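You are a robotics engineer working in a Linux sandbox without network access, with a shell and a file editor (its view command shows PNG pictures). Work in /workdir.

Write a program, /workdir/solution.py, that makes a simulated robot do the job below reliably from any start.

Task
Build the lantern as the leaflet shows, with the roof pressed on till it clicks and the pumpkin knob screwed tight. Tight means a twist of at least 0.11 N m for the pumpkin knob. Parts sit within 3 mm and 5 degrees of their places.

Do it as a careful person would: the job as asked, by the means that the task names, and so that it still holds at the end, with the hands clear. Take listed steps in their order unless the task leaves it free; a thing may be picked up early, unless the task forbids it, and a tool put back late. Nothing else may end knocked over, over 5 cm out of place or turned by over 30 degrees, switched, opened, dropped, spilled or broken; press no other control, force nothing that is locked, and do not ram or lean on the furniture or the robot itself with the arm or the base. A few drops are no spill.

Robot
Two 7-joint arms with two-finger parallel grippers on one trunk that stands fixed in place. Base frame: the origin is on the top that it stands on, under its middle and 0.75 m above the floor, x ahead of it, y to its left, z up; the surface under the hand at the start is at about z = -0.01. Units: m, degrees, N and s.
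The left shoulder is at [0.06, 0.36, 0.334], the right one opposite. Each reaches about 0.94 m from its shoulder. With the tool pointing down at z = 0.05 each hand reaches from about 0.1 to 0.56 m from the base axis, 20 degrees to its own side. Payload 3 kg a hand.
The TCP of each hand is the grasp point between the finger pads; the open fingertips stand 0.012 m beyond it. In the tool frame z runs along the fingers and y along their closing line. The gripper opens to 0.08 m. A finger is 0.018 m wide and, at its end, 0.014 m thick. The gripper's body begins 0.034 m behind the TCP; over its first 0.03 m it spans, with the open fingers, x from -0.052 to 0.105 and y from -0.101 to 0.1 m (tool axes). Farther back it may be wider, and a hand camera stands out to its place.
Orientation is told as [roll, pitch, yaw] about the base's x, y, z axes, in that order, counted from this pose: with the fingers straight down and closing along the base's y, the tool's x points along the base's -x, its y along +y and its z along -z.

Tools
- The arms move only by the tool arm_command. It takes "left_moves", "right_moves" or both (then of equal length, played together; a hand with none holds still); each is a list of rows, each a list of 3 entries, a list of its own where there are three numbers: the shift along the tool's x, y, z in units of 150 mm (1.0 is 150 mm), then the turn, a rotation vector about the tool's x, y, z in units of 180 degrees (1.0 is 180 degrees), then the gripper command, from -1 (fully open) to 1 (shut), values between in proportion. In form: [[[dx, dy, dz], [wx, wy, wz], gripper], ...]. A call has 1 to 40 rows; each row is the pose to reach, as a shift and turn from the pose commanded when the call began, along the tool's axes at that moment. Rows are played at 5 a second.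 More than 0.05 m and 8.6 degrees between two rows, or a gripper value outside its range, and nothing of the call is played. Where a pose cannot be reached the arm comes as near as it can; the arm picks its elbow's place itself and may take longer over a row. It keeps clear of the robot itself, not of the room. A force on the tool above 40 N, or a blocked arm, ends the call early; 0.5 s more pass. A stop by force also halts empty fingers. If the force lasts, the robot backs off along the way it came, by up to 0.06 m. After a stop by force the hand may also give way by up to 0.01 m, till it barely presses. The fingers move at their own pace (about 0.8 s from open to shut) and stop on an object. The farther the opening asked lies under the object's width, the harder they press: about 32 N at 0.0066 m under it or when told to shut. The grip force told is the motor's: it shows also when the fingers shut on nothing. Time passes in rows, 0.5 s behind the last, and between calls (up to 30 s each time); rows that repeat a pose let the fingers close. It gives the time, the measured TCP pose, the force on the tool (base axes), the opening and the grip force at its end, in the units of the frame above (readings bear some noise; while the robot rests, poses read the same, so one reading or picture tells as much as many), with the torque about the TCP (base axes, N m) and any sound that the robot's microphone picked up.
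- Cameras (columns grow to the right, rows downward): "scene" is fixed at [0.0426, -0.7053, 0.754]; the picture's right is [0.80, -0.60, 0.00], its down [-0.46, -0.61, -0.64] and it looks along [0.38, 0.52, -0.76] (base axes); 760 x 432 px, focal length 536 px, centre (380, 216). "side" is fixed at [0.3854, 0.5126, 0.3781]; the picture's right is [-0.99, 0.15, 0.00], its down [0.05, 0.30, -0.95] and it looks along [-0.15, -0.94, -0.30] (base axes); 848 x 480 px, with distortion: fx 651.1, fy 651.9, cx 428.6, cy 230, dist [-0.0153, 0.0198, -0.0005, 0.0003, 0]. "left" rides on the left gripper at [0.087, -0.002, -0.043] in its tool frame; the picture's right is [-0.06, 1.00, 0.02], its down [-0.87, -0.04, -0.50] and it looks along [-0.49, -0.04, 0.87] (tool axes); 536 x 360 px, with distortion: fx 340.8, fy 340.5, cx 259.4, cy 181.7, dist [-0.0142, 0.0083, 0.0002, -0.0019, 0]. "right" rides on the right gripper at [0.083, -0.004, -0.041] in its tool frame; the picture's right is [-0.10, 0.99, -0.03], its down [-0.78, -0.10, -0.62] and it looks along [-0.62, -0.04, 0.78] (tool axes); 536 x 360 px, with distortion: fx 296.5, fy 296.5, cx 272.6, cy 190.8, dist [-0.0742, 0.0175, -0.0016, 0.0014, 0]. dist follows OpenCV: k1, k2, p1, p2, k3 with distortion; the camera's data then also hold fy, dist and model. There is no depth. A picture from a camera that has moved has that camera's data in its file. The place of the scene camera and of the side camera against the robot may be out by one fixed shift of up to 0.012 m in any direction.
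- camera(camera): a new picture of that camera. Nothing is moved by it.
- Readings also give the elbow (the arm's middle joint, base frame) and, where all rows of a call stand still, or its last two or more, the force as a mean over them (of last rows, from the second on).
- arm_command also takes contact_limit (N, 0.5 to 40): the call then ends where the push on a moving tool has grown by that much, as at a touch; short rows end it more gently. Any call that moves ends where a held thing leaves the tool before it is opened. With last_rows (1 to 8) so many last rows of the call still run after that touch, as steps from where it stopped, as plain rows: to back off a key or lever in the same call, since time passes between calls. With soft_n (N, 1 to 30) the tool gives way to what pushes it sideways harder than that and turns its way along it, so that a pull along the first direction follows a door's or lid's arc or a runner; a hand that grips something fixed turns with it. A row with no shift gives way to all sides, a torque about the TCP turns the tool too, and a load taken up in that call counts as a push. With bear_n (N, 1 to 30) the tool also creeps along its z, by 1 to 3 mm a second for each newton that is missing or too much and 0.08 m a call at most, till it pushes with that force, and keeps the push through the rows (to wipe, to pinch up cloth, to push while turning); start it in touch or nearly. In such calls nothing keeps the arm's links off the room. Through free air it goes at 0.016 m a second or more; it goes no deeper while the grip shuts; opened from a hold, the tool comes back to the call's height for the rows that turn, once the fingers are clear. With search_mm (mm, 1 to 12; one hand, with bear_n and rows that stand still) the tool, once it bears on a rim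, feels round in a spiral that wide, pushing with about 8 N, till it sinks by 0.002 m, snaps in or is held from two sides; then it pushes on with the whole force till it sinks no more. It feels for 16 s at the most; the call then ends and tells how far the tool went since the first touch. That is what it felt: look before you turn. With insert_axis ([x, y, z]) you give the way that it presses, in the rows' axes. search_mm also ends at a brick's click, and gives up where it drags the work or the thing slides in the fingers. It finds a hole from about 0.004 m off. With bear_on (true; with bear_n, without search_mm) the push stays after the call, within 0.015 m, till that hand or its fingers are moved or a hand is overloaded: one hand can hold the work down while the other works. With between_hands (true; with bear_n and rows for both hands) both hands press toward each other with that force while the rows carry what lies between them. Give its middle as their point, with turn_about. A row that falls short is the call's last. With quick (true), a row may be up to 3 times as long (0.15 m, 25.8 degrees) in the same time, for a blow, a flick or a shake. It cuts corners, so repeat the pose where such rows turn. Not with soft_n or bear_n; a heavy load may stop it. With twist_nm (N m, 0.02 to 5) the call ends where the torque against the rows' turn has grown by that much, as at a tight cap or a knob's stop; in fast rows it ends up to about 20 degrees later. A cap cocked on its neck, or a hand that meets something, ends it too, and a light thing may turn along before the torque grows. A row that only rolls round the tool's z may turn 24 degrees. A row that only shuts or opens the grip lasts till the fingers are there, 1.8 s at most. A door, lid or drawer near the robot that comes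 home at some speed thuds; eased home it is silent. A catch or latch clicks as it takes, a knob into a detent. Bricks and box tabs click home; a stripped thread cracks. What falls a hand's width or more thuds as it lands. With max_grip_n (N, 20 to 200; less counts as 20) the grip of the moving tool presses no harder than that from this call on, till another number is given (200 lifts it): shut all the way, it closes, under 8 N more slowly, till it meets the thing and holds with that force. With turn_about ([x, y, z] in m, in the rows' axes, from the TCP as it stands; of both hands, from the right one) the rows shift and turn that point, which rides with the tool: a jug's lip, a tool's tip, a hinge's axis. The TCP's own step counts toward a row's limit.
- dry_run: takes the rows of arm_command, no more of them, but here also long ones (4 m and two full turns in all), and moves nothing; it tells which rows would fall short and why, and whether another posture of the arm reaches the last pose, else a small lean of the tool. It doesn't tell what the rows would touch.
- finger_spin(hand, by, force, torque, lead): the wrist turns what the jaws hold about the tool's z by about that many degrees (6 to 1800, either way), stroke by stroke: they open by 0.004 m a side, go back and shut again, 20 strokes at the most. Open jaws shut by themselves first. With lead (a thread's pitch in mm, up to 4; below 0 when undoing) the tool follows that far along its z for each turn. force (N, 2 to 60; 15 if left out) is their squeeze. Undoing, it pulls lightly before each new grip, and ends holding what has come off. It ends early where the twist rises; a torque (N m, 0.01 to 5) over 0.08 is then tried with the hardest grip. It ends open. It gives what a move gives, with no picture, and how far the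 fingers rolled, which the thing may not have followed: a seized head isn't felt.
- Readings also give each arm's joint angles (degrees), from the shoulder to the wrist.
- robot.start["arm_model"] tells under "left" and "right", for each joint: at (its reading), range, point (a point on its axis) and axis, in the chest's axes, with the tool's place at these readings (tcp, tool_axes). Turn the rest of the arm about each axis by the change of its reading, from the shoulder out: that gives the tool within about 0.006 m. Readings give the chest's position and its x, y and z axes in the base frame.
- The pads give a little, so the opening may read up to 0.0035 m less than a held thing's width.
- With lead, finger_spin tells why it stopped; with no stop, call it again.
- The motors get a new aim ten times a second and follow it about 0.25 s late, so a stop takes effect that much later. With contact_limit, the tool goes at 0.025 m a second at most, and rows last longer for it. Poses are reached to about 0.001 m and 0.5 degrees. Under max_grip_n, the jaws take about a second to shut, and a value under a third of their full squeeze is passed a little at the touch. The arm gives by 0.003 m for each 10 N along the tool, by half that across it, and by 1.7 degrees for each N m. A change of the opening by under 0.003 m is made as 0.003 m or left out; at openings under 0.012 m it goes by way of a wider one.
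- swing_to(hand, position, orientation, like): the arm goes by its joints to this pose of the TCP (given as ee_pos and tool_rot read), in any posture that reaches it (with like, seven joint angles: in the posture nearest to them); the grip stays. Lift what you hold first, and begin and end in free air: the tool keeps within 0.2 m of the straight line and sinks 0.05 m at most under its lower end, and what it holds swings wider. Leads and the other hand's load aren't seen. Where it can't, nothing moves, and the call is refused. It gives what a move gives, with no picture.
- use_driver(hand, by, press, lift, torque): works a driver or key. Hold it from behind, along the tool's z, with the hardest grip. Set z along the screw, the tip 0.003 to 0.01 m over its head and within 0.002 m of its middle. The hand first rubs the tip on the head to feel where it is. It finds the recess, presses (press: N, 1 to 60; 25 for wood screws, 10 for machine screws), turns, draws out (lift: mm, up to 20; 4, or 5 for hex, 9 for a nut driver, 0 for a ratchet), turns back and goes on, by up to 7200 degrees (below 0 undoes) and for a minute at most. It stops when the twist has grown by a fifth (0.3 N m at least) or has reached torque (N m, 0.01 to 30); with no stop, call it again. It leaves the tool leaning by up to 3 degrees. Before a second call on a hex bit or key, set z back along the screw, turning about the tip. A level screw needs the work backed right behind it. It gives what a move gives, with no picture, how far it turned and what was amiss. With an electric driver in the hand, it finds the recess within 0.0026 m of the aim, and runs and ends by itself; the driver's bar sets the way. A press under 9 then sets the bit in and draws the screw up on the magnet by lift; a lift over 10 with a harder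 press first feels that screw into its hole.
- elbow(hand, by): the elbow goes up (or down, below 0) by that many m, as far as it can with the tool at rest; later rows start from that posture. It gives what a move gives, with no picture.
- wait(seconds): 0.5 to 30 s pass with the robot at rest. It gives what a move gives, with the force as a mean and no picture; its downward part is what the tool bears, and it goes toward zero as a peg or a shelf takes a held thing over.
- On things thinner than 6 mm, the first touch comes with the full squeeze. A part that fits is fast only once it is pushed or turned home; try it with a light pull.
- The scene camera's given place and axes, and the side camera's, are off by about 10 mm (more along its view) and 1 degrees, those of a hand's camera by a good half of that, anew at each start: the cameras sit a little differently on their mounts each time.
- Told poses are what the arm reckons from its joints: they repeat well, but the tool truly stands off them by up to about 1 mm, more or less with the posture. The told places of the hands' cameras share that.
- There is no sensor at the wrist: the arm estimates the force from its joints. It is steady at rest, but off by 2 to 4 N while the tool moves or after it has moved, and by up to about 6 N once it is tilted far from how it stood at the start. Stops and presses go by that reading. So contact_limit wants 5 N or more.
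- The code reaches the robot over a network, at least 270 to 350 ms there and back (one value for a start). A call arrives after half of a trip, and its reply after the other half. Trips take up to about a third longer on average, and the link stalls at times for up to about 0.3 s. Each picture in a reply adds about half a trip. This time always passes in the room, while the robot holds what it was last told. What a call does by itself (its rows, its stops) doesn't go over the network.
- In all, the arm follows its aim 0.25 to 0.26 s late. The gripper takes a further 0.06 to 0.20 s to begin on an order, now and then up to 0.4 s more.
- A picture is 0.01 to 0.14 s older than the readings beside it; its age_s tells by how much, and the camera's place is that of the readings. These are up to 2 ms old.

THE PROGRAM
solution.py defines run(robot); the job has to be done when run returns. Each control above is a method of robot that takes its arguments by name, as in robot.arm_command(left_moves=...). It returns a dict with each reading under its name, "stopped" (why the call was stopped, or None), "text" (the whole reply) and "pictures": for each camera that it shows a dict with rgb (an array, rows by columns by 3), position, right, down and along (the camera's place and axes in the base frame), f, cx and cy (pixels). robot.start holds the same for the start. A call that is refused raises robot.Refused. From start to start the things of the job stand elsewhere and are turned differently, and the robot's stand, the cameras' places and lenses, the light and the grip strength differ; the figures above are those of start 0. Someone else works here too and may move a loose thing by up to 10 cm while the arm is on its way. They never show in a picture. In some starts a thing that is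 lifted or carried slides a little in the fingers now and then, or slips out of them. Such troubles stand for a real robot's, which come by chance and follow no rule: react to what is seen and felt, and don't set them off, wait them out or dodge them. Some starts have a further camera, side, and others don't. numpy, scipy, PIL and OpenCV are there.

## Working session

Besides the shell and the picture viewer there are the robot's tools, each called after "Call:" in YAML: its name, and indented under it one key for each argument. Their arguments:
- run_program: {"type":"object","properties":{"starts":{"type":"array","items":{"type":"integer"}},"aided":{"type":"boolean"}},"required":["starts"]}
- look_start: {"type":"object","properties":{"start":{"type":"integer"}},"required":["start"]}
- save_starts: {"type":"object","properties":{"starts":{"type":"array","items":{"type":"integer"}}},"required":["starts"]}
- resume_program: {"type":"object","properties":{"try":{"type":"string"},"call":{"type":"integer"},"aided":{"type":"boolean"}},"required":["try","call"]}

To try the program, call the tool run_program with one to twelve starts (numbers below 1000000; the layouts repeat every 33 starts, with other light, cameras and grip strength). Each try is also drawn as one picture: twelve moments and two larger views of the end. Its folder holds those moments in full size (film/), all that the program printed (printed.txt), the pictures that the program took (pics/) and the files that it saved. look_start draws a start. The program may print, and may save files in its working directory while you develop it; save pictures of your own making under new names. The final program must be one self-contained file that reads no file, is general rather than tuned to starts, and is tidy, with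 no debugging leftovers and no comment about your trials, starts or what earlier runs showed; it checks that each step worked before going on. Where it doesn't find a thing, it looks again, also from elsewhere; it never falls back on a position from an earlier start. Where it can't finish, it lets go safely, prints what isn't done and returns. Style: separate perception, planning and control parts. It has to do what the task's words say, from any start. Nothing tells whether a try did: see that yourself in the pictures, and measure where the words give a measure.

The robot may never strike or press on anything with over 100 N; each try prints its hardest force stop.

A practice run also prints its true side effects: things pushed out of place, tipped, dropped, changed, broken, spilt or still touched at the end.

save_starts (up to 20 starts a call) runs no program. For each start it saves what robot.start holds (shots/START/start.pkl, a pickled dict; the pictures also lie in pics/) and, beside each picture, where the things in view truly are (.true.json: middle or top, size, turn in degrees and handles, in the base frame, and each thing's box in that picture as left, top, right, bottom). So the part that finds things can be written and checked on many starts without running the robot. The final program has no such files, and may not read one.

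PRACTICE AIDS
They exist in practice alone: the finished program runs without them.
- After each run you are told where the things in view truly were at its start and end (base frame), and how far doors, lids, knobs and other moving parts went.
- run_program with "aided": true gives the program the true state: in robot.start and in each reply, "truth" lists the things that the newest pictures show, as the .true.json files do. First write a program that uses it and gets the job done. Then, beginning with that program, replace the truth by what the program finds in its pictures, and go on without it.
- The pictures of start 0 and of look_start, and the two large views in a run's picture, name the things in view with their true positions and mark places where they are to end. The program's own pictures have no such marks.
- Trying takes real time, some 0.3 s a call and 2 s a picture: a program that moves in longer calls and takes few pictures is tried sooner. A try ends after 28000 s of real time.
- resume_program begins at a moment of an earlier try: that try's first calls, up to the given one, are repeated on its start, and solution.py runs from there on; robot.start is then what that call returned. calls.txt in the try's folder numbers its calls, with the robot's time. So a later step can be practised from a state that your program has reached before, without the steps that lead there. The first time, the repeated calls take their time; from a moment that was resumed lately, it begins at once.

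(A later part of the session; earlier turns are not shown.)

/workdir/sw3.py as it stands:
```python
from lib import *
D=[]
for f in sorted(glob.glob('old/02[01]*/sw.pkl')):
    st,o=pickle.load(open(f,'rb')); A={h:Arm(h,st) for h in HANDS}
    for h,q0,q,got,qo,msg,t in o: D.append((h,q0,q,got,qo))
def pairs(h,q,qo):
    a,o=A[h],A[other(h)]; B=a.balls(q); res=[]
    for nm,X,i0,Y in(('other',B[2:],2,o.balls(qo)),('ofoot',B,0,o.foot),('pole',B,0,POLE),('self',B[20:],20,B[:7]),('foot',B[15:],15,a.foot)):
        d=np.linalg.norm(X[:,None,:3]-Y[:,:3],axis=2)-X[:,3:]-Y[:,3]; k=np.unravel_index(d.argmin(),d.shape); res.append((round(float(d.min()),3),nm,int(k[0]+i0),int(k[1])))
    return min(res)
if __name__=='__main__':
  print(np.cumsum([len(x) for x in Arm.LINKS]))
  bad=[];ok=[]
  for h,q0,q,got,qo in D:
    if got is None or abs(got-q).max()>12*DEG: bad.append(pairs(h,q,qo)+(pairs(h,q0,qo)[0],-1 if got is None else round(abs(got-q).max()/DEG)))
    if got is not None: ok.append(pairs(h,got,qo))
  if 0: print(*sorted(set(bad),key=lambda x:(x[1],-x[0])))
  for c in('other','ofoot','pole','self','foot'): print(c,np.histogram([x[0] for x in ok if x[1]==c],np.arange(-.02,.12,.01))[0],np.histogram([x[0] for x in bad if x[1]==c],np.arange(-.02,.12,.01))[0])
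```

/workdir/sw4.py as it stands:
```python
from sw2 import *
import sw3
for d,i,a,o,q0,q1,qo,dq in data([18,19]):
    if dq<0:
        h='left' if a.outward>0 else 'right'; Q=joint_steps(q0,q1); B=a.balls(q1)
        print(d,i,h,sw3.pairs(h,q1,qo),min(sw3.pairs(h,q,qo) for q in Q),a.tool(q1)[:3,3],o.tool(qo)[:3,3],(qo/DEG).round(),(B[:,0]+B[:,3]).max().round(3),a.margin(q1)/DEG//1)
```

```bash
cd /workdir && ./sh 1 | sed -n '/STEP roof/,/#470/p' | grep -v camera | cut -c1-210; ./sh 0 | grep "dry_run\|PLAN" | cut -c1-330; ./sh 6 | sed -n '/STEP knob/,$p' | grep "dry_run\|PLAN" | cut -c1-330 | head -6; sed -i 's/data(\[18,19\])/data(sys.argv[1:])/; s/    if dq<0:/    if dq<0 and (k:=(d,str((q1*3).round()))) not in seen:\n        seen.add(k)/; s/^import sw3/import sw3; seen=set()/; s/,a.tool(q1)\[:3,3\].*/,(q0\/DEG).round(),(q1\/DEG).round())/' sw4.py; python3 sw4.py 22 | awk 'NR%2==0' | head -24
```

```text
STEP roof at 447 cpu 55
  PLAN roof [('right',4.7,[-66,9,1,-161,1,150,1]),('right',1.4,[-66,9,1,-161,1,150,1])]
  #448 go right 672.5 [0.5301,-0.4765,0.3939] [15.0,-5.6,-15.7] q [-21 -16   1 128  18  64 -12]  F [-0.3,0.1,0.6] 0.07 g 0.052 0.1 
  #449 go left 674.6 [0.362,-0.4646,0.1796] [0.0,-28.6,-84.6] q [ 58  65  21  50 -14  39 -13]  F [-1.4,-2.7,-1.2] 0.2 g 0.0161 0.0 
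  #450 swing_to left 676.6 [0.4312,-0.2842,0.153] [-7.1,3.9,-77.2] q [ 43  54  26  66 -16  70 -11] dq 1 F [0.8,-3.0,0.1] 0.09 g 0.0161 0.0 
  #451 swing_to left 679.7 [0.3364,-0.1765,0.8452] [17.2,-43.4,-86.3] q [ 39  10  32  45 -10  80 -14] dq 2 F [-1.2,-1.0,-1.7] 0.31 g 0.0161 0.1 
  #452 swing_to left 681.9 [0.4703,0.3595,0.9041] [-0.1,-39.9,0.1] q [  3 -10  -2  50  -1 100   0] dq 3 F [-1.0,0.2,0.9] 0.08 g 0.0161 0.0 
  #453 swing_to right 684.4 [0.1923,-0.6516,0.1232] [0.2,20.1,-67.7] q [-65  -4  -1 157   1  47   1] dq 1 F [0.3,-0.7,1.8] -0.03 g 0.052 0.1 
  update *roof=243/243
  #456 dry_run right {}
  #457 go right 690.0 [0.1851,-0.6343,0.0712] [-0.1,20.0,-67.7] q [-64   4  -1 160   1  36   1]  F [-0.3,2.0,2.2] 0.07 g 0.052 0.1 
  update *roof=255/276
  #460 go right 694.2 [0.1816,-0.6255,0.0433] [-0.1,20.0,-67.7] q [-64   9  -1 161   2  30   0]  F [0.4,-1.3,2.8] 0.04 g 0.052 0.1 
  #461 go right 695.9 [0.1815,-0.6254,0.0433] [-0.1,20.0,-67.7] q [-64   9  -1 161   2  30   0]  F [0.1,-1.2,2.3] 0.04 g 0.0349 31.0 
  #462 go right 699.2 [0.1903,-0.6468,0.1239] [-0.1,20.0,-67.7] q [-63  -4  -2 158   1  46   2]  F [0.9,1.4,-1.8] -0.17 g 0.0349 31.4 
  #463 swing_to right 702.0 [0.3514,-0.6873,0.1806] [0.0,15.0,-51.6] q [-53   3   5 137   1  55   3] dq 12 F [0.1,-1.0,1.3] -0.08 g 0.0349 31.4 
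  #464 swing_to right 703.5 [0.3774,-0.6678,0.1708] [9.0,19.1,-54.8] q [-53   6   5 135  13  58   0] dq 4 F [-1.3,-1.0,1.6] -0.12 g 0.0349 31.3 
  #465 swing_to right 705.2 [0.4496,-0.7299,0.0928] [0.0,20.0,-44.9] q [-44  29   0 113   1  58   1] dq 0 F [-1.3,-0.3,-0.1] -0.04 g 0.0349 31.2 
  update *roof=236/236
  #468 go right 711.6 [0.4494,-0.7302,0.0432] [0.0,20.0,-44.9] q [-43  35   0 112   1  53   1]  F [0.6,-0.3,0.8] -0.04 g 0.0349 30.8 {'stopped': 'stopped in row 12 (right hand): the force on the tool passed its
  #469 go right 713.1 [0.4497,-0.7304,0.0433] [0.0,20.0,-44.9] q [-43  35   0 112   1  53   1]  F [1.1,0.4,0.7] -0.03 g 0.048 0.0 
  #470 go right 715.4 [0.4599,-0.7413,0.1013] [0.0,20.0,-45.0] q [-43  30  -1 110   1  60   1]  F [-1.2,-1.2,0.1] -0.05 g 0.048 0.0 
STEP roof at 472 cpu 77
  PLAN roof [('right',0.7,[-44,29,0,-129,0,157,-44]),None]
  #473 go right 721.7 [0.46,-0.7413,0.1011] [0.0,20.0,-44.9] q [-43  30  -1 110   1  60   1]  F [-1.2,-1.1,-0.1] -0.04 g 0.052 0.0 
  #474 swing_to right 723.9 [0.4495,-0.73,0.1276] [0.1,-0.2,-0.2] q [-43  17  -1 130   1  33 -44] dq 1 F [-0.6,-0.4,0.8] 0.11 g 0.052 0.1 
  update *roof=244/248
  #477 dry_run right {}
  #478 go right 729.6 [0.4492,-0.7303,0.072] [0.1,-0.1,-0.3] q [-43  24  -1 129   1  26 -44]  F [-0.3,-2.3,2.3] 0.0 g 0.052 0.1 
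  update *roof=272/320
  #481 go right 734.2 [0.4495,-0.73,0.0422] [0.1,-0.1,-0.3] q [-43  29  -1 128   1  23 -44]  F [-0.1,-1.8,2.9] 0.08 g 0.052 0.0 
  #482 go right 735.8 [0.4495,-0.73,0.0423] [0.1,-0.1,-0.3] q [-43  29  -1 128   1  23 -44]  F [-0.4,-1.8,2.9] 0.08 g 0.0354 30.8 
  #483 go right 739.1 [0.4492,-0.7295,0.1273] [0.1,-0.1,-0.3] q [-42  17  -1 130   1  33 -44]  F [0.9,-1.9,0.1] 0.03 g 0.0354 31.7 
STEP roof at 483 cpu 80
  #484 swing_to right 741.4 [0.3618,-0.4809,0.1775] [-0.2,-0.1,5.5] q [-22 -23   0 169   0  34 -27] dq 0 F [1.0,-1.8,0.2] 0.05 g 0.0354 30.9 
  #485 swing_to left 746.4 [0.2999,-0.2835,0.6954] [31.4,-52.0,-119.4] q [-31 -19  84  87  53  45 -62] dq 54 F [-1.6,-1.1,-1.3] 0.32 g 0.0161 0.0 
  #486 swing_to left 749.0 [0.3918,-0.2558,0.1898] [-2.8,-37.7,-101.4] q [ 21  36  42 111  22  18 -69] dq 3 F [-0.5,-1.8,0.2] 0.14 g 0.0161 0.0 
  update *frame=44/74+70/73 holder=80/84+32/35 knob=18/19+0/0 yellow=17/20+0/0 green=14/14+0/0 *roof=60/65+203/256
  misfit roof [[0.65,-0.34,-36.39],[0.31,-0.37,-36.1],[0.46,-0.19,-36.41],[0.5,-0.53,-36.08]]
  #490 go right 754.9 [0.3622,-0.4808,0.1409] [-0.3,-0.1,5.5] q [-22 -15   0 170  -1  25 -27]  F [-1.4,-1.1,1.3] -0.04 g 0.0354 30.7 
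  update *frame=36/67+78/81 holder=80/84+41/45 knob=18/19+0/0 yellow=19/20+0/0 *roof=57/66+213/256
  misfit roof [[0.0,-0.25,-3.85],[-0.38,-0.29,-4.46],[-0.2,-0.08,-4.29],[-0.17,-0.46,-4.01]]
  #494 go right 760.4 [0.3618,-0.4816,0.1372] [0.0,-0.2,5.1] q [-21 -14  -1 170   0  24 -27]  F [0.3,-1.4,1.6] 0.01 g 0.0354 30.5 
  update *frame=35/64+80/82 holder=80/84+39/44 knob=18/19+0/0 *roof=52/69+216/256
  misfit roof [[-0.07,0.5,-0.6],[0.24,0.53,-0.76],[0.1,0.36,-0.69],[0.07,0.67,-0.68]]
  #498 go right 766.1 [0.362,-0.4813,0.1363] [0.1,-0.3,5.3] q [-21 -14  -1 170   0  24 -27]  F [-0.3,-0.5,2.2] 0.14 g 0.0354 31.1 
  update *frame=34/64+81/84 holder=80/84+42/44 knob=18/19+0/0 *roof=49/69+215/258
  misfit roof [[-0.27,-0.19,0.21],[-0.25,-0.19,0.39],[-0.26,-0.2,0.43],[-0.26,-0.18,0.18]]
  #502 go right 771.9 [0.3616,-0.4818,0.137] [0.1,-0.1,5.3] q [-21 -14  -1 170   0  24 -27]  F [-1.1,-1.5,2.0] 0.08 g 0.0354 30.7 
  update *frame=35/64+80/82 holder=80/84+38/43 knob=18/19+0/0 *roof=50/66+215/256
  misfit roof [[0.32,0.18,-0.31],[0.28,0.17,-0.29],[0.3,0.2,-0.39],[0.31,0.16,-0.21]]
  #506 go right 777.6 [0.3621,-0.4813,0.1368] [-0.1,-0.1,5.1] q [-21 -14  -1 170  -1  24 -26]  F [0.3,-0.6,1.2] 0.09 g 0.0354 30.9 
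  update *frame=34/64+80/83 holder=80/84+42/44 knob=19/19+0/0 *roof=55/68+218/256
  misfit roof [[-0.32,-0.04,0.51],[0.17,0.01,0.03],[-0.05,-0.26,0.15],[-0.1,0.23,0.4]]
  #510 go right 783.4 [0.3617,-0.4812,0.1368] [0.1,-0.3,5.2] q [-21 -14  -2 170   0  24 -27]  F [-1.2,-1.6,1.7] 0.04 g 0.0354 30.8 
  update *frame=35/64+79/81 holder=80/84+42/44 knob=18/19+0/0 *roof=53/66+216/256
  misfit roof [[0.03,-0.21,-0.11],[0.15,-0.2,-0.04],[0.1,-0.26,-0.02],[0.09,-0.15,-0.13]]
  #514 go right 788.1 [0.3618,-0.4814,0.1302] [0.1,-0.3,5.2] q [-21 -12  -2 170   0  22 -27]  F [-0.6,-0.8,0.9] -0.01 g 0.0354 31.1 
  update *frame=31/61+80/84 holder=80/84+40/43 knob=18/19+0/0 *roof=59/68+219/256
  depth roof [[-0.08,-0.19,3.89],[0.01,-0.18,3.95],[-0.03,-0.23,3.99],[-0.04,-0.13,3.86]]
  #518 go right 792.5 [0.3624,-0.4814,0.1287] [0.1,-0.2,5.2] q [-21 -12  -2 170   0  22 -27]  F [-3.8,-0.1,9.7] -0.03 g 0.0354 30.7 
  #519 go right 794.0 [0.3625,-0.4815,0.1286] [0.1,-0.2,5.2] q [-21 -12  -2 170   0  22 -27]  F [-5.8,0.9,15.7] -0.03 g 0.0354 30.7 
  #520 go right 795.5 [0.3626,-0.4813,0.1285] [0.1,-0.2,5.2] q [-21 -12  -2 170   0  22 -27]  F [-6.6,-0.6,21.2] -0.03 g 0.0354 30.7 
  #521 go right 796.9 [0.3617,-0.4814,0.1274] [0.1,-0.4,5.2] q [-20 -12  -2 170   0  21 -27]  F [-9.8,2.3,25.8] 0.0 g 0.0354 30.6 {'heard': 'snap'}
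  #522 go right 798.4 [0.3617,-0.4814,0.1274] [0.1,-0.4,5.2] q [-20 -12  -2 170   0  21 -27]  F [-4.7,0.5,11.0] -0.07 g 0.0354 31.2 
  #523 go right 800.7 [0.3617,-0.4814,0.1274] [0.1,-0.4,5.2] q [-20 -12  -2 170   0  21 -27]  F [-0.9,-1.3,2.4] -0.03 g 0.0484 0.1 
  #524 go right 803.0 [0.3614,-0.482,0.1841] [0.4,-0.3,5.6] q [-20 -24  -2 168   0  35 -28]  F [-0.1,-2.0,-0.3] -0.02 g 0.0484 0.0 
  update frame=31/60+48/58 holder=80/84+58/62 knob=18/19+0/0 *roof=65/78+207/244
  seated roof [[0.13,0.1,-0.58],[0.15,-0.1,-0.32],[0.05,-0.01,-0.33],[0.24,0.01,-0.57]]
STEP knob at 527 cpu 83
  #528 go right 829.2 [0.3615,-0.482,0.184] [0.4,-0.3,5.6] q [-20 -24  -2 168   0  35 -28]  F [-0.2,-1.7,-0.3] -0.03 g 0.0524 0.1 
  #529 swing_to right 831.0 [0.3881,-0.4931,0.2075] [-0.2,19.9,-24.8] q [-25 -11   2 148   1  62   2] dq 2 F [-1.4,-0.8,0.0] -0.17 g 0.0524 0.0 
  update holder=98/103 *roof=222/232
  #532 dry_run right {}
  #533 go right 836.8 [0.3706,-0.4852,0.1561] [-0.2,19.9,-24.7] q [-24  -7   2 154   1  53   2]  F [0.9,-1.2,3.9] -0.03 g 0.0524 0.0 
  update holder=67/67 *roof=209/247
  #536 go right 841.1 [0.3613,-0.4813,0.1284] [-0.1,19.9,-24.6] q [-24  -4   2 156   1  48   1]  F [-0.9,-0.7,4.5] 0.03 g 0.0524 0.0 
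  #537 go right 842.8 [0.3617,-0.4813,0.1285] [0.0,19.8,-24.5] q [-24  -4   2 156   1  48   1]  F [-1.3,-0.7,5.5] 0.01 g 0.0349 31.2 
  #538 go right 846.3 [0.3389,-0.5037,0.1296] [0.5,19.4,-24.1] q [-27  -6   0 158  -1  47  -2]  F [8.4,7.4,4.8] -0.12 g 0.0349 30.6 
  #539 go right 848.6 [0.3403,-0.5025,0.1284] [-0.2,19.6,-24.3] q [-26  -6   0 158  -1  47  -1]  F [-1.0,-1.8,2.8] -0.12 g 0.048 0.0 
  #540 go right 850.9 [0.3492,-0.512,0.1854] [0.2,19.9,-24.7] q [-26 -12  -1 154  -1  58  -2]  F [-0.8,-0.4,1.2] -0.16 g 0.048 0.2 
  update holder=83/83 knob=13/18 *roof=246/250
STEP knob at 542 cpu 106
  PLAN knob [None,('right',4.6,[11,24,-20,-145,-35,154,-35])]
  #543 go right 872.9 [0.3493,-0.512,0.1853] [0.2,19.9,-24.7] q [-26 -12  -1 154  -1  58  -2]  F [-0.5,-0.7,1.0] -0.17 g 0.0439 0.1 
  #544 swing_to left 876.2 [0.464,0.0237,0.5082] [4.3,-5.8,-53.3] q [ 12 -12  26 106   2  78 -16] dq 0 F [0.0,-1.5,-1.4] 0.25 g 0.0161 0.1 
  #545 swing_to left 878.1 [0.4912,0.3598,0.539] [-0.1,-5.0,0.3] q [  0 -25   0 115   0  85   0] dq 0 F [-1.3,-1.6,0.1] 0.11 g 0.0161 0.1 
  #546 swing_to right 880.3 [0.4697,-0.4313,0.094] [0.1,24.0,60.2] q [ 12  12 -16 145 -30  39 -38] dq 1 F [-0.4,-0.9,0.8] -0.05 g 0.0439 0.0 
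  update frame=12/62 holder=42/43 *knob=54/59 roof=26/46
  #549 dry_run right {}
  #550 go right 886.2 [0.458,-0.4504,0.0436] [0.1,23.9,59.9] q [ 10  20 -17 145 -33  30 -36]  F [-2.2,-2.0,2.2] 0.06 g 0.0439 0.1 
  update frame=13/80 *knob=0/75
  update frame=14/82 *knob=0/75
  #553 go right 890.2 [0.4611,-0.443,0.0827] [0.1,23.9,60.0] q [ 10  13 -16 146 -32  36 -38]  F [0.0,-1.7,0.5] -0.17 g 0.0439 0.0 
  #554 swing_to right 892.2 [0.4351,-0.476,0.3217] [-1.7,17.4,12.8] q [-14 -17   1 137  -9  76 -23] dq 1 F [1.7,-1.3,0.8] -0.18 g 0.0439 0.1 
  #557 swing_to right 897.9 [0.4275,-0.3684,0.3043] [0.3,0.4,-86.7] q [-10 -31   8 153   6  57  81] dq 1 F [0.1,-3.5,0.4] 0.04 g 0.0439 0.0 
  find knob [0.8  0.37 0.31 0.23]
Setback: the knob was not where it had been
STEP knob at 559 cpu 126
  PLAN knob [('right',2.6,[-23,27,0,-141,0,168,-53]),None]
  #560 go right 903.8 [0.4274,-0.3684,0.3042] [0.3,0.4,-86.6] q [-10 -31   8 153   6  57  81]  F [0.2,-3.6,0.3] 0.03 g 0.0439 0.0 
  #561 swing_to right 908.0 [0.4876,-0.5422,0.0968] [0.1,0.0,29.9] q [-23  13   0 144   0  23 -53] dq 0 F [-0.1,-1.0,2.0] 0.09 g 0.0439 0.0 
  update frame=31/32 roof=2/11 *knob=57/59
  #564 dry_run right {}
  #565 go right 913.6 [0.4883,-0.5419,0.0421] [0.1,0.0,29.9] q [-23  22   0 142   0  16 -53]  F [-1.8,0.1,2.1] 0.19 g 0.0439 0.1 
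  update frame=7/15 *knob=67/78
  #568 go right 917.9 [0.4878,-0.5415,0.0119] [0.1,0.0,29.9] q [-23  27   0 141   0  12 -53]  F [-0.5,-1.1,2.3] 0.14 g 0.0439 0.0 
  #569 go right 919.5 [0.4878,-0.5415,0.012] [0.1,0.0,29.9] q [-23  27   0 141   0  12 -53]  F [-0.3,-1.0,2.2] 0.14 g 0.0295 30.8 
  #570 go right 922.8 [0.4884,-0.5418,0.0967] [0.1,0.0,29.9] q [-23  13   0 144   0  23 -53]  F [-0.6,-2.2,-0.4] 0.03 g 0.0295 30.4 
STEP knob at 570 cpu 129
  #571 swing_to right 925.1 [0.3403,-0.5027,0.1959] [0.2,0.1,20.2] q [-25 -28  -2 170  -1  39 -46] dq 2 F [0.7,0.0,0.8] -0.05 g 0.0295 30.8 
  #572 swing_to left 927.5 [0.4803,0.1902,0.474] [0.1,2.7,-30.8] q [  1 -19  18 116   5  84 -13] dq 1 F [0.2,-2.3,-0.2] -0.03 g 0.0161 0.0 
  #573 swing_to left 929.9 [0.4674,-0.0979,0.535] [0.2,-22.7,-80.9] q [ 17  -2  28  97  15  67 -40] dq 6 F [-0.5,-1.4,-1.0] 0.34 g 0.0161 0.1 
  #574 swing_to left 932.6 [0.3705,-0.2774,0.246] [-2.8,-37.8,-101.2] q [ 34  27  30 108  33  25 -71] dq 1 F [-0.1,-2.3,-2.0] 0.06 g 0.0161 0.1 
  update frame=28/58+24/42 holder=43/48+79/84 *roof=75/83+177/226 *knob=9/10+35/38
  misfit knob [[-0.41,-0.55,-30.88],[-0.44,-0.55,-29.44],[-0.4,-0.54,-30.63],[-0.44,-0.55,-29.69]]
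  #578 go right 938.3 [0.3406,-0.5027,0.1664] [0.0,3.1,19.9] q [-27 -22   0 169  -4  34 -43]  F [-1.4,0.3,3.0] 0.11 g 0.0295 31.3 
  update frame=29/58+28/61 holder=43/48+54/65 *roof=75/83+167/232 *knob=8/9+36/39
  misfit knob [[-0.18,0.17,-4.92],[-0.18,0.17,-4.6],[-0.18,0.17,-4.83],[-0.18,0.17,-4.7]]
  #582 go right 943.8 [0.3406,-0.5027,0.1608] [-0.1,4.0,20.3] q [-27 -20   1 169  -5  34 -42]  F [-0.1,-1.9,2.7] 0.07 g 0.0295 31.1 
  update frame=28/58+27/58 holder=43/48+43/59 *roof=72/80+165/226 *knob=6/8+36/39
  misfit knob [[-0.15,0.18,1.01],[-0.15,0.18,1.01],[-0.15,0.18,1.06],[-0.15,0.18,0.97]]
  #586 go right 949.5 [0.34,-0.5019,0.1622] [-0.1,3.7,20.1] q [-26 -21   0 169  -5  34 -42]  F [-1.0,-1.2,3.6] 0.06 g 0.0295 31.4 
  update frame=30/59+27/59 holder=43/48+49/62 *roof=74/82+163/226 *knob=8/10+36/39
  misfit knob [[0.22,-0.26,-0.53],[0.22,-0.26,-0.37],[0.22,-0.26,-0.47],[0.22,-0.26,-0.43]]
  #590 go right 955.2 [0.3409,-0.5025,0.1614] [0.2,4.1,20.0] q [-26 -20   0 169  -5  34 -42]  F [-0.1,-1.6,1.0] -0.04 g 0.0295 31.0 
  update frame=29/59+22/58 holder=43/48+46/62 *roof=72/80+167/229 *knob=6/10+37/39
  misfit knob [[-0.55,0.07,0.45],[-0.55,0.07,0.45],[-0.55,0.07,0.4],[-0.55,0.07,0.5]]
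  #594 go right 960.9 [0.34,-0.5029,0.1623] [0.1,4.1,20.3] q [-26 -20   0 169  -5  34 -42]  F [-0.9,-1.0,3.2] 0.09 g 0.0295 31.2 
  update frame=29/59+25/58 holder=43/48+48/63 *roof=74/82+166/226 *knob=5/10+36/38
  misfit knob [[0.35,0.42,-0.72],[0.35,0.42,-0.69],[0.35,0.42,-0.72],[0.35,0.42,-0.69]]
  #598 go right 966.6 [0.3404,-0.5022,0.1608] [0.2,4.2,20.1] q [-26 -20   0 169  -5  34 -42]  F [-0.5,-1.1,2.5] -0.06 g 0.0295 31.5 
  update frame=30/58+23/58 holder=43/48+46/62 *roof=72/80+164/227 *knob=8/11+33/37
  misfit knob [[-0.05,-0.3,0.82],[-0.05,-0.3,0.84],[-0.05,-0.3,0.79],[-0.05,-0.3,0.87]]
  #602 go right 971.2 [0.3401,-0.5026,0.1563] [0.2,4.2,20.1] q [-26 -19   0 169  -5  33 -42]  F [-2.1,-4.2,2.7] -0.08 g 0.0295 30.9 
  update frame=29/58+33/61 holder=43/48+43/57 *roof=70/77+156/218 *knob=5/10+36/39
  depth knob [[-0.15,0.1,2.53],[-0.16,0.1,3.27],[-0.15,0.1,2.64],[-0.16,0.1,3.16]]
  #606 go right 976.6 [0.3402,-0.5022,0.1561] [0.2,4.1,-39.8] q [-35 -19   9 168   7  34   7]  F [0.2,0.0,5.0] -0.01 g 0.0295 30.9 
  #607 go right 978.1 [0.3402,-0.5022,0.155] [0.2,4.1,-39.8] q [-35 -19   9 169   7  34   7]  F [0.4,-0.8,1.4] -0.03 g 0.0396 0.0 
  #608 go right 982.2 [0.3403,-0.5021,0.1553] [0.0,4.3,80.1] q [-18 -21 -10 172 -16  28 -94]  F [-0.8,-1.4,1.2] 0.05 g 0.0396 0.0 
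  #609 go right 983.8 [0.3405,-0.5022,0.1552] [0.1,4.3,80.0] q [-18 -20 -10 172 -16  28 -94]  F [1.1,-2.1,1.1] 0.05 g 0.0295 31.3 
  #610 go right 988.3 [0.3407,-0.5026,0.1549] [0.1,4.2,-40.0] q [-34 -18   8 168   6  34   8]  F [-1.1,-0.1,4.4] -0.14 g 0.0295 31.0 
stroke 0 -0.19
  #611 go right 989.7 [0.3404,-0.5024,0.1541] [0.1,4.2,-40.0] q [-34 -18   8 168   6  34   8]  F [0.5,-1.0,1.7] -0.12 g 0.0396 0.1 
  #612 go right 993.8 [0.3402,-0.5021,0.155] [0.0,4.1,80.2] q [-19 -20  -9 172 -15  28 -94]  F [-0.2,-0.4,0.3] -0.1 g 0.0396 0.0 
  #613 go right 995.3 [0.3404,-0.5022,0.155] [0.0,4.1,80.1] q [-19 -20  -9 172 -15  28 -94]  F [0.5,-0.8,0.6] -0.1 g 0.0297 31.5 
  #614 go right 999.7 [0.3408,-0.5024,0.1548] [0.0,4.0,-40.1] q [-35 -18   9 168   7  34   8]  F [-0.7,-4.6,3.7] -0.13 g 0.0297 30.9 
< truncated lines 148-185 >
...531] [0.1,4.3,80.1] q [-17 -20 -12 172 -18  28 -92]  F [0.0,-1.5,0.2] 0.01 g 0.0295 31.0 
  #648 go right 1087.8 [0.3412,-0.5029,0.1529] [0.1,4.3,-40.1] q [-32 -18   6 168   5  34   9]  F [0.4,-5.0,0.6] 0.03 g 0.0295 31.3 
  update frame=27/58+54/54 holder=43/48+54/54 roof=70/77+227/241 knob=9/11+35/39
  depth knob [[0.17,0.19,-3.88],[0.16,0.23,-2.35],[0.18,0.19,-3.5],[0.16,0.22,-2.73]]
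stroke 8 0.01
  #652 go right 1092.5 [0.3412,-0.5029,0.1528] [0.1,4.3,-40.2] q [-32 -18   6 168   5  34   9]  F [-1.2,-1.1,0.6] 0.01 g 0.0396 0.0 
  #653 go right 1096.6 [0.3409,-0.5012,0.1532] [0.3,4.3,80.2] q [-16 -20 -12 171 -18  28 -92]  F [-0.4,-0.9,0.6] 0.01 g 0.0396 0.1 
  #654 go right 1098.2 [0.3406,-0.5012,0.1531] [0.0,4.1,80.1] q [-16 -20 -13 172 -18  28 -92]  F [-1.1,-0.8,0.8] 0.01 g 0.0297 30.8 
  #655 go right 1102.7 [0.3414,-0.503,0.1529] [-0.1,4.1,-40.1] q [-32 -18   6 168   5  33   9]  F [2.1,-5.3,0.2] -0.07 g 0.0297 30.9 
stroke 9 -0.08
  #656 go right 1104.6 [0.3414,-0.503,0.1529] [-0.1,4.1,-40.3] q [-32 -18   6 168   5  33  10]  F [0.8,-1.2,0.5] -0.09 g 0.0398 0.0 
  #657 go right 1108.7 [0.3412,-0.5012,0.1527] [0.1,4.3,80.3] q [-16 -20 -13 172 -18  28 -92]  F [-1.3,-0.8,1.1] 0.1 g 0.0398 0.1 
  #658 go right 1110.3 [0.3408,-0.5012,0.1526] [0.2,4.3,80.2] q [-16 -20 -13 172 -18  28 -92]  F [-3.1,-1.1,1.5] 0.08 g 0.0295 30.8 
  #659 go right 1114.8 [0.3413,-0.5028,0.1522] [0.1,4.2,-40.2] q [-32 -18   5 168   5  33   9]  F [2.6,-6.5,1.4] 0.07 g 0.0295 31.0 
stroke 10 -0.03
  #660 go right 1116.6 [0.3413,-0.5028,0.1521] [0.1,4.2,-40.4] q [-32 -18   5 168   5  33  10]  F [1.8,-2.1,1.9] 0.08 g 0.0396 0.3 
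  #661 go right 1120.7 [0.3405,-0.5015,0.1528] [0.1,4.1,80.2] q [-16 -20 -13 172 -18  28 -92]  F [-0.2,-2.5,1.5] -0.03 g 0.0396 0.0 
  #662 go right 1122.1 [0.3405,-0.5015,0.1528] [0.1,4.1,80.1] q [-16 -20 -13 172 -18  28 -92]  F [-0.3,-2.5,1.4] -0.01 g 0.0295 30.8 
  #663 go right 1126.6 [0.341,-0.5027,0.1525] [0.0,4.0,-40.1] q [-32 -18   5 168   5  33   9]  F [2.1,-3.8,0.1] -0.05 g 0.0295 31.0 
  update frame=26/58+53/53 holder=43/48+54/55 roof=69/77+226/239 knob=8/9+34/39
  depth knob [[0.11,0.2,-2.76],[0.1,0.24,-1.25],[0.11,0.21,-2.37],[0.09,0.24,-1.64]]
stroke 11 -0.020000000000000004
  #667 go right 1131.2 [0.3409,-0.5027,0.1524] [0.1,4.1,-40.3] q [-32 -18   5 168   5  33  10]  F [0.3,0.5,0.3] -0.03 g 0.0396 0.0 
  #668 go right 1135.3 [0.3411,-0.5015,0.1521] [0.3,4.3,80.1] q [-16 -20 -13 171 -18  28 -92]  F [1.1,-2.7,1.1] 0.05 g 0.0396 0.1 
  #669 go right 1136.8 [0.3406,-0.5015,0.1519] [0.3,4.3,79.9] q [-16 -20 -13 171 -18  28 -92]  F [-2.0,-2.4,1.2] 0.11 g 0.0297 31.1 
  #670 go right 1141.3 [0.341,-0.5022,0.1517] [0.0,4.1,-40.3] q [-32 -18   5 168   5  33  10]  F [-1.1,-6.4,0.7] 0.11 g 0.0297 30.6 
stroke 12 0.06
  #671 go right 1143.6 [0.341,-0.5027,0.1515] [0.1,4.2,-40.7] q [-32 -18   5 168   5  33  10]  F [0.6,-0.8,0.3] 0.06 g 0.0398 0.0 
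  #672 go right 1147.6 [0.3411,-0.5012,0.1521] [0.1,4.1,80.1] q [-16 -20 -13 172 -18  28 -92]  F [0.7,-1.5,1.5] -0.04 g 0.0398 0.0 
  #673 go right 1149.3 [0.3407,-0.5012,0.1521] [0.1,4.1,80.0] q [-16 -20 -13 172 -18  28 -92]  F [-1.0,-1.2,1.7] -0.06 g 0.0295 31.2 
  #674 go right 1153.7 [0.3411,-0.5028,0.1515] [0.1,4.0,-40.0] q [-31 -18   5 168   5  33   9]  F [1.0,-4.7,0.1] -0.01 g 0.0295 30.4 
stroke 13 0.03
  #675 go right 1155.7 [0.341,-0.5028,0.1515] [0.1,4.0,-40.2] q [-31 -18   5 168   5  33  10]  F [-0.9,0.2,0.8] -0.03 g 0.0396 0.0 
  #676 go right 1159.8 [0.3411,-0.501,0.1517] [0.2,4.3,80.3] q [-16 -20 -13 171 -18  28 -92]  F [-0.1,-1.8,1.7] -0.04 g 0.0396 0.0 
  #677 go right 1161.2 [0.3406,-0.5012,0.1516] [0.3,4.2,80.2] q [-16 -20 -13 171 -18  28 -92]  F [-2.5,-1.9,1.8] -0.05 g 0.0295 31.1 
  #678 go right 1165.7 [0.3413,-0.5029,0.1515] [0.2,4.2,-40.3] q [-31 -17   5 168   5  33  10]  F [-3.1,-6.3,2.1] 0.11 g 0.0295 31.7 
  update frame=27/58+44/44 holder=43/48+55/55 roof=68/75+226/240 knob=8/8+35/39
  depth knob [[0.15,0.07,-1.73],[0.14,0.1,-0.31],[0.15,0.07,-1.39],[0.14,0.1,-0.65]]
stroke 14 0.15
  #682 go right 1170.3 [0.3412,-0.503,0.1514] [0.3,4.2,-40.5] q [-31 -17   5 168   5  33  10]  F [-1.0,0.0,1.8] 0.09 g 0.0396 0.0 
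  #683 go right 1174.3 [0.3412,-0.5005,0.1512] [0.1,4.3,80.2] q [-16 -20 -13 172 -19  28 -92]  F [-0.5,-1.5,0.2] -0.02 g 0.0396 0.1 
  #684 go right 1175.8 [0.3408,-0.5006,0.1511] [0.1,4.3,80.1] q [-16 -20 -13 172 -19  28 -92]  F [-2.8,-1.3,-0.1] -0.02 g 0.0298 31.0 
  #685 go right 1180.2 [0.3415,-0.5029,0.151] [0.0,4.1,-40.1] q [-31 -17   5 168   4  33  10]  F [0.0,-5.4,0.8] 0.07 g 0.0298 31.8 
stroke 15 0.09000000000000001
  #686 go right 1182.1 [0.3415,-0.5032,0.1509] [0.1,4.1,-40.4] q [-31 -17   5 168   5  33  10]  F [-0.5,0.5,0.4] 0.08 g 0.0398 0.1 
  #687 go right 1186.2 [0.3409,-0.5008,0.151] [-0.1,4.0,80.3] q [-15 -20 -14 172 -18  28 -92]  F [-0.3,-0.9,2.5] 0.0 g 0.0398 0.1 
  #688 go right 1188.0 [0.3406,-0.5009,0.1509] [0.0,4.0,80.2] q [-16 -20 -14 172 -18  28 -92]  F [-2.0,-0.2,2.8] 0.02 g 0.0297 30.7 
  #689 go right 1192.5 [0.3416,-0.5024,0.1509] [-0.2,4.1,-40.1] q [-31 -17   5 168   4  33  10]  F [1.1,-7.0,1.0] 0.05 g 0.0297 30.9 
stroke 16 0.05
  #690 go right 1194.8 [0.3416,-0.5029,0.1506] [-0.1,4.1,-40.4] q [-31 -17   5 168   4  33  10]  F [0.3,-1.3,0.5] 0.06 g 0.0398 0.1 
  #691 go right 1198.8 [0.3412,-0.5007,0.1511] [0.1,4.4,80.3] q [-16 -20 -13 172 -19  28 -92]  F [-0.6,-3.2,0.4] 0.05 g 0.0398 0.0 
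  #692 go right 1200.2 [0.3408,-0.501,0.1511] [0.1,4.4,80.2] q [-16 -20 -13 172 -19  28 -92]  F [-3.2,-2.8,0.2] 0.08 g 0.0297 31.2 
  #693 go right 1204.7 [0.3415,-0.5008,0.15] [0.0,4.4,-39.4] q [-31 -17   5 168   4  33   9]  F [-2.1,1.3,0.9] 0.13 g 0.0295 31.0 
  update frame=4/58+3/55 holder=42/47+56/56 roof=16/75+10/242 knob=7/8+16/22
  depth knob [[0.35,-1.86,-0.44],[0.34,-1.84,0.7],[0.35,-1.86,-0.12],[0.34,-1.84,0.38]]
stroke 17 0.06999999999999999
  #697 go right 1208.8 [0.3414,-0.5008,0.1511] [0.0,4.4,-39.9] q [-31 -17   5 168   4  33  10]  F [-0.2,-1.4,0.0] -0.09 g 0.0396 0.1 
  #698 go right 1212.9 [0.3411,-0.5011,0.1507] [0.1,4.2,80.1] q [-16 -20 -14 171 -19  28 -92]  F [-1.3,-0.7,2.1] -0.05 g 0.0396 0.1 
  #699 go right 1214.3 [0.3401,-0.5009,0.1503] [0.2,4.2,80.0] q [-16 -20 -14 172 -19  28 -92]  F [-4.5,-0.7,2.0] -0.03 g 0.0295 31.2 
  #700 go right 1218.9 [0.3411,-0.501,0.1491] [0.0,4.2,-39.5] q [-31 -17   4 169   4  33   9]  F [-4.6,-2.2,0.6] 0.27 g 0.0297 31.0 
stroke 18 0.32
  #701 go right 1220.3 [0.3414,-0.5011,0.1505] [0.1,4.2,-40.0] q [-31 -17   5 168   4  33  10]  F [-1.7,-0.1,-0.1] -0.08 g 0.0398 0.0 
  #702 go right 1224.4 [0.3413,-0.5011,0.1505] [0.2,4.3,80.3] q [-16 -19 -14 171 -19  28 -92]  F [-1.0,-1.0,1.3] -0.07 g 0.0398 0.0 
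  #703 go right 1226.0 [0.3423,-0.5014,0.1507] [0.2,4.3,80.2] q [-15 -19 -13 171 -19  28 -92]  F [1.9,-2.7,0.9] -0.09 g 0.0295 30.4 
  #704 go right 1230.5 [0.3413,-0.5007,0.1489] [0.0,4.3,-39.4] q [-31 -17   5 168   4  33   9]  F [-1.3,2.2,-0.3] 0.25 g 0.0297 31.0 
stroke 19 0.32
  #705 go right 1232.0 [0.3414,-0.5008,0.1498] [0.0,4.3,-39.9] q [-31 -17   5 168   5  33  10]  F [-0.7,-2.2,-0.6] -0.02 g 0.0398 0.0 
  #706 go right 1236.1 [0.3414,-0.5006,0.1499] [0.2,4.2,80.4] q [-16 -19 -13 171 -18  28 -92]  F [1.2,-1.6,0.0] 0.05 g 0.0398 0.1 
  #707 go right 1237.6 [0.3405,-0.5007,0.1501] [0.3,4.2,80.3] q [-16 -19 -13 172 -18  28 -92]  F [-1.7,-1.4,0.6] 0.04 g 0.0295 31.6 
  #708 go right 1242.8 [0.3413,-0.5006,0.1489] [0.0,4.5,-39.7] q [-31 -17   5 168   5  33   9]  F [0.3,1.3,-4.3] 0.1 g 0.0295 31.1 
  update frame=3/58+2/55 holder=43/48+55/55 roof=16/75+8/244 knob=5/8+15/18
  depth knob [[-1.03,-0.79,-0.33],[-1.04,-0.77,0.71],[-1.03,-0.79,-0.03],[-1.04,-0.77,0.41]]
stroke 20 0.0
  #712 go right 1248.1 [0.3412,-0.5004,0.1477] [0.0,4.5,-39.7] q [-31 -17   5 168   4  33   9]  F [-0.2,-0.7,1.5] -0.03 g 0.0426 0.0 
  #713 go right 1250.4 [0.3435,-0.5035,0.2107] [0.0,4.5,-39.6] q [-31 -28   4 165   4  47  10]  F [-0.7,-2.0,-0.9] 0.09 g 0.0426 0.0 
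  update frame=5/58+0/0 holder=42/47+54/54 roof=19/80+7/215 *knob=9/14+62/65
  seated knob [[-0.45,-1.02,-1.45],[-0.45,-1.02,-1.45],[-0.45,-1.02,-1.29],[-0.45,-1.02,-1.61]]
Done: ['candle','yellow pane','purple pane','green pane','orange pane','roof','knob']
  PLAN candle [('left',5.3,[-46,49,-47,-127,-35,195,83]),('left',3.7,[-47,50,-46,-127,-35,195,83])]
  #74 dry_run left {'left hand would fall short': "row 4,5,6 (row 4: the arm would meet the robot's body; short by 0.009 m and 0.0 degrees; no clear posture reaches the last pose from here)"}
  PLAN candle [('left',11.8,[-46,49,-46,-128,-31,195,79]),('right',6.3,[73,19,-4,-164,25,122,-3])]
  #84 dry_run right {'right hand would fall short': "row 4,5,6 (row 4: the arm would meet the robot's body; short by 0.01 m and 0.0 degrees; no clear posture reaches the last pose from here)"}
  PLAN candle [('left',11.9,[-46,49,-46,-128,-31,195,79]),('right',6.9,[113,19,8,-166,-32,122,5])]
  #94 dry_run right {'right hand would fall short': "row 2,3,4,5,6 (row 2: the arm would meet the robot's body; short by 0.015 m and 0.0 degrees; no clear posture reaches the last pose from here)"}
  PLAN candle [('left',11.9,[-46,49,-46,-128,-31,195,79]),('left',7.1,[-17,80,-67,-126,-39,188,-49])]
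  #110 dry_run left {'left hand would fall short': "row 4,5,6 (row 4: the arm would meet the robot's body; short by 0.01 m and 0.0 degrees; no clear posture reaches the last pose from here)"}
  PLAN candle [('left',11.8,[-47,48,-44,-129,-23,195,71]),('right',8.8,[58,20,14,-163,8,123,5])]
  #122 dry_run right {'right hand would fall short': "row 5,6 (row 5: the arm would meet the robot's body; short by 0.012 m and 0.0 degrees; no clear posture reaches the last pose from here; it does with the tool turned by [-24.0,1.0,18.0] degrees about the base axes)"}
  PLAN candle [('left',11.8,[-47,48,-44,-129,-23,195,71]),('left',10.4,[-47,48,-44,-129,-23,195,71])]
  #133 dry_run left {'left hand would fall short': "row 4,5,6 (row 4: the arm would meet the robot's body; short by 0.004 m and 0.0 degrees; no clear posture reaches the last pose from here; it does with the tool turned by [-12.0,-21.0,17.0] degrees about the base axes)"}
  PLAN knob [None,('right',7.5,[-86,18,14,-170,-44,139,1])]
  #418 dry_run right {'right hand would fall short': "row 5,6 (row 5: the arm would meet the robot's body; short by 0.01 m and 0.0 degrees; no clear posture reaches the last pose from here; it does with the tool turned by [25.0,12.0,-12.0] degrees about the base axes)"}
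  PLAN knob [None,('right',7.5,[-88,18,-12,-170,36,140,1])]
  #424 dry_run right {'right hand would fall short': "row 3,4,5,6 (row 3: the arm would meet the robot's body; short by 0.005 m and 0.0 degrees; no clear posture reaches the last pose from here; it does with the tool turned by [9.0,7.0,10.0] degrees about the base axes)"}
  PLAN knob [None,('right',9.9,[-71,21,-30,-170,55,133,-7])]
  #429 dry_run right {'right hand would fall short': "row 1,2,3,4,5,6 (row 1: the arm would meet the robot's body; short by 0.013 m and 0.0 degrees; no clear posture reaches the last pose from here; it does with the tool turned by [20.0,8.0,21.0] degrees about the base axes)"}
022_start1 321 right (-0.034, 'other', 3, 19) (-0.034, 'other', 3, 19) [   0.  -25.   -0. -115.    0.   95.    0.] [ -58.  -11.    1. -117.   30.   87.  -15.]
022_start1 324 right (-0.025, 'other', 3, 19) (-0.025, 'other', 3, 19) [   5.  -27.  -10. -121.   14.   90.   -0.] [ -42.  -12.  -15. -134.   23.   92.  -14.]
022_start1 327 right (-0.043, 'other', 3, 21) (-0.043, 'other', 3, 21) [ -14.  -11.  -12. -118.   11.   79.  -13.] [ -84.   -9.  -13. -149.   37.   99.  -36.]
022_start1 329 right (-0.043, 'other', 3, 21) (-0.043, 'other', 3, 21) [ -14.  -11.  -12. -118.   11.   79.  -13.] [ -76.  -10.   -2. -159.   35.  104.  -71.]
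022_start1 333 right (-0.016, 'other', 3, 19) (-0.016, 'other', 3, 19) [  -6.  -20.   -5. -127.   25.   92.  -18.] [ -32.  -15.  -14. -139.   30.  114.  -40.]
022_start1 335 right (-0.026, 'other', 3, 19) (-0.026, 'other', 3, 19) [  -6.  -20.   -5. -127.   25.   92.  -18.] [ -42.  -14.   -4. -135.   20.   90.  -36.]
022_start1 339 right (-0.041, 'other', 3, 21) (-0.043, 'other', 3, 21) [ -22.  -14.  -11. -124.   33.   96.  -20.] [ -89.  -12.   -2. -153.   24.   94.  -73.]
022_start1 341 right (-0.026, 'other', 3, 19) (-0.026, 'other', 3, 19) [ -22.  -14.  -11. -124.   33.   96.  -20.] [ -43.  -20.  -13. -129.   33.   99.  -22.]
022_start1 343 right (-0.042, 'other', 3, 21) (-0.043, 'other', 3, 21) [ -22.  -14.  -11. -124.   33.   96.  -20.] [ -85.   -3.    5. -130.   24.   81.  -38.]
022_start1 350 right (-0.01, 'other', 3, 19) (-0.01, 'other', 3, 19) [  -0.  -25.    0. -115.    0.   95.   -0.] [ -28.  -23.    3. -126.   13.   89.  -26.]
022_start1 352 right (-0.032, 'other', 3, 19) (-0.032, 'other', 3, 19) [  -0.  -25.    0. -115.    0.   95.   -0.] [ -51.  -13.  -11. -138.   15.  100.  -13.]
022_start1 355 right (-0.014, 'other', 3, 19) (-0.014, 'other', 3, 19) [  -6.  -31.   -0. -120.    4.   94.  -10.] [ -32.  -26.    8. -115.   15.  103.  -10.]
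022_start1 361 right (-0.027, 'other', 3, 19) (-0.027, 'other', 3, 19) [ -15.  -32.    8. -132.   -2.   98.  -23.] [ -45.  -26.   -5. -148.   28.   99.  -21.]
022_start1 363 right (-0.031, 'other', 3, 19) (-0.031, 'other', 3, 19) [ -15.  -32.    8. -132.   -2.   98.  -23.] [ -52.  -22.    3. -143.   11.   96.  -48.]
022_start1 367 right (-0.036, 'other', 3, 21) (-0.036, 'other', 3, 21) [ -24.  -32.    1. -134.    6.   95.  -44.] [ -62.  -11.   -3. -143.   21.   83.  -40.]
022_start1 369 right (-0.038, 'other', 3, 21) (-0.038, 'other', 3, 21) [ -24.  -32.    1. -134.    6.   95.  -44.] [ -64.  -10.    8. -121.   17.   89.  -38.]
022_start1 378 right (-0.012, 'other', 3, 19) (-0.012, 'other', 3, 19) [ -15.  -20.   -9. -121.    8.   89.   -5.] [ -31.  -15.   -4. -130.   19.   89.    8.]
022_start1 380 right (-0.029, 'other', 3, 19) (-0.029, 'other', 3, 19) [ -15.  -20.   -9. -121.    8.   89.   -5.] [ -50.  -10.  -15. -135.    8.   89.  -23.]
022_start1 383 right (-0.025, 'other', 3, 19) (-0.025, 'other', 3, 19) [ -15.  -20.   -9. -121.    8.   89.   -5.] [ -44.  -14.   -0. -128.   -4.  114.  -41.]
022_start1 385 right (-0.041, 'other', 3, 21) (-0.041, 'other', 3, 21) [ -15.  -20.   -9. -121.    8.   89.   -5.] [ -74.   -5.    4. -148.   39.   94.  -43.]
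022_start1 388 right (-0.03, 'other', 3, 19) (-0.03, 'other', 3, 19) [ -15.  -20.   -9. -121.    8.   89.   -5.] [ -52.  -16.   -6. -137.   16.   91.  -39.]
022_start1 391 right (-0.035, 'other', 3, 21) (-0.035, 'other', 3, 21) [ -15.  -20.   -9. -121.    8.   89.   -5.] [ -61.   -5.  -12. -133.    6.   95.  -27.]
022_start1 393 right (-0.01, 'other', 3, 19) (-0.01, 'other', 3, 19) [ -15.  -20.   -9. -121.    8.   89.   -5.] [ -28.  -13.   -7. -116.   15.   83.   -3.]
022_start1 398 right (-0.015, 'other', 3, 19) (-0.015, 'other', 3, 19) [  -0.  -25.    0. -115.   -0.   95.    0.] [ -34.  -20.    3. -123.  -10.   85.  -19.]
```

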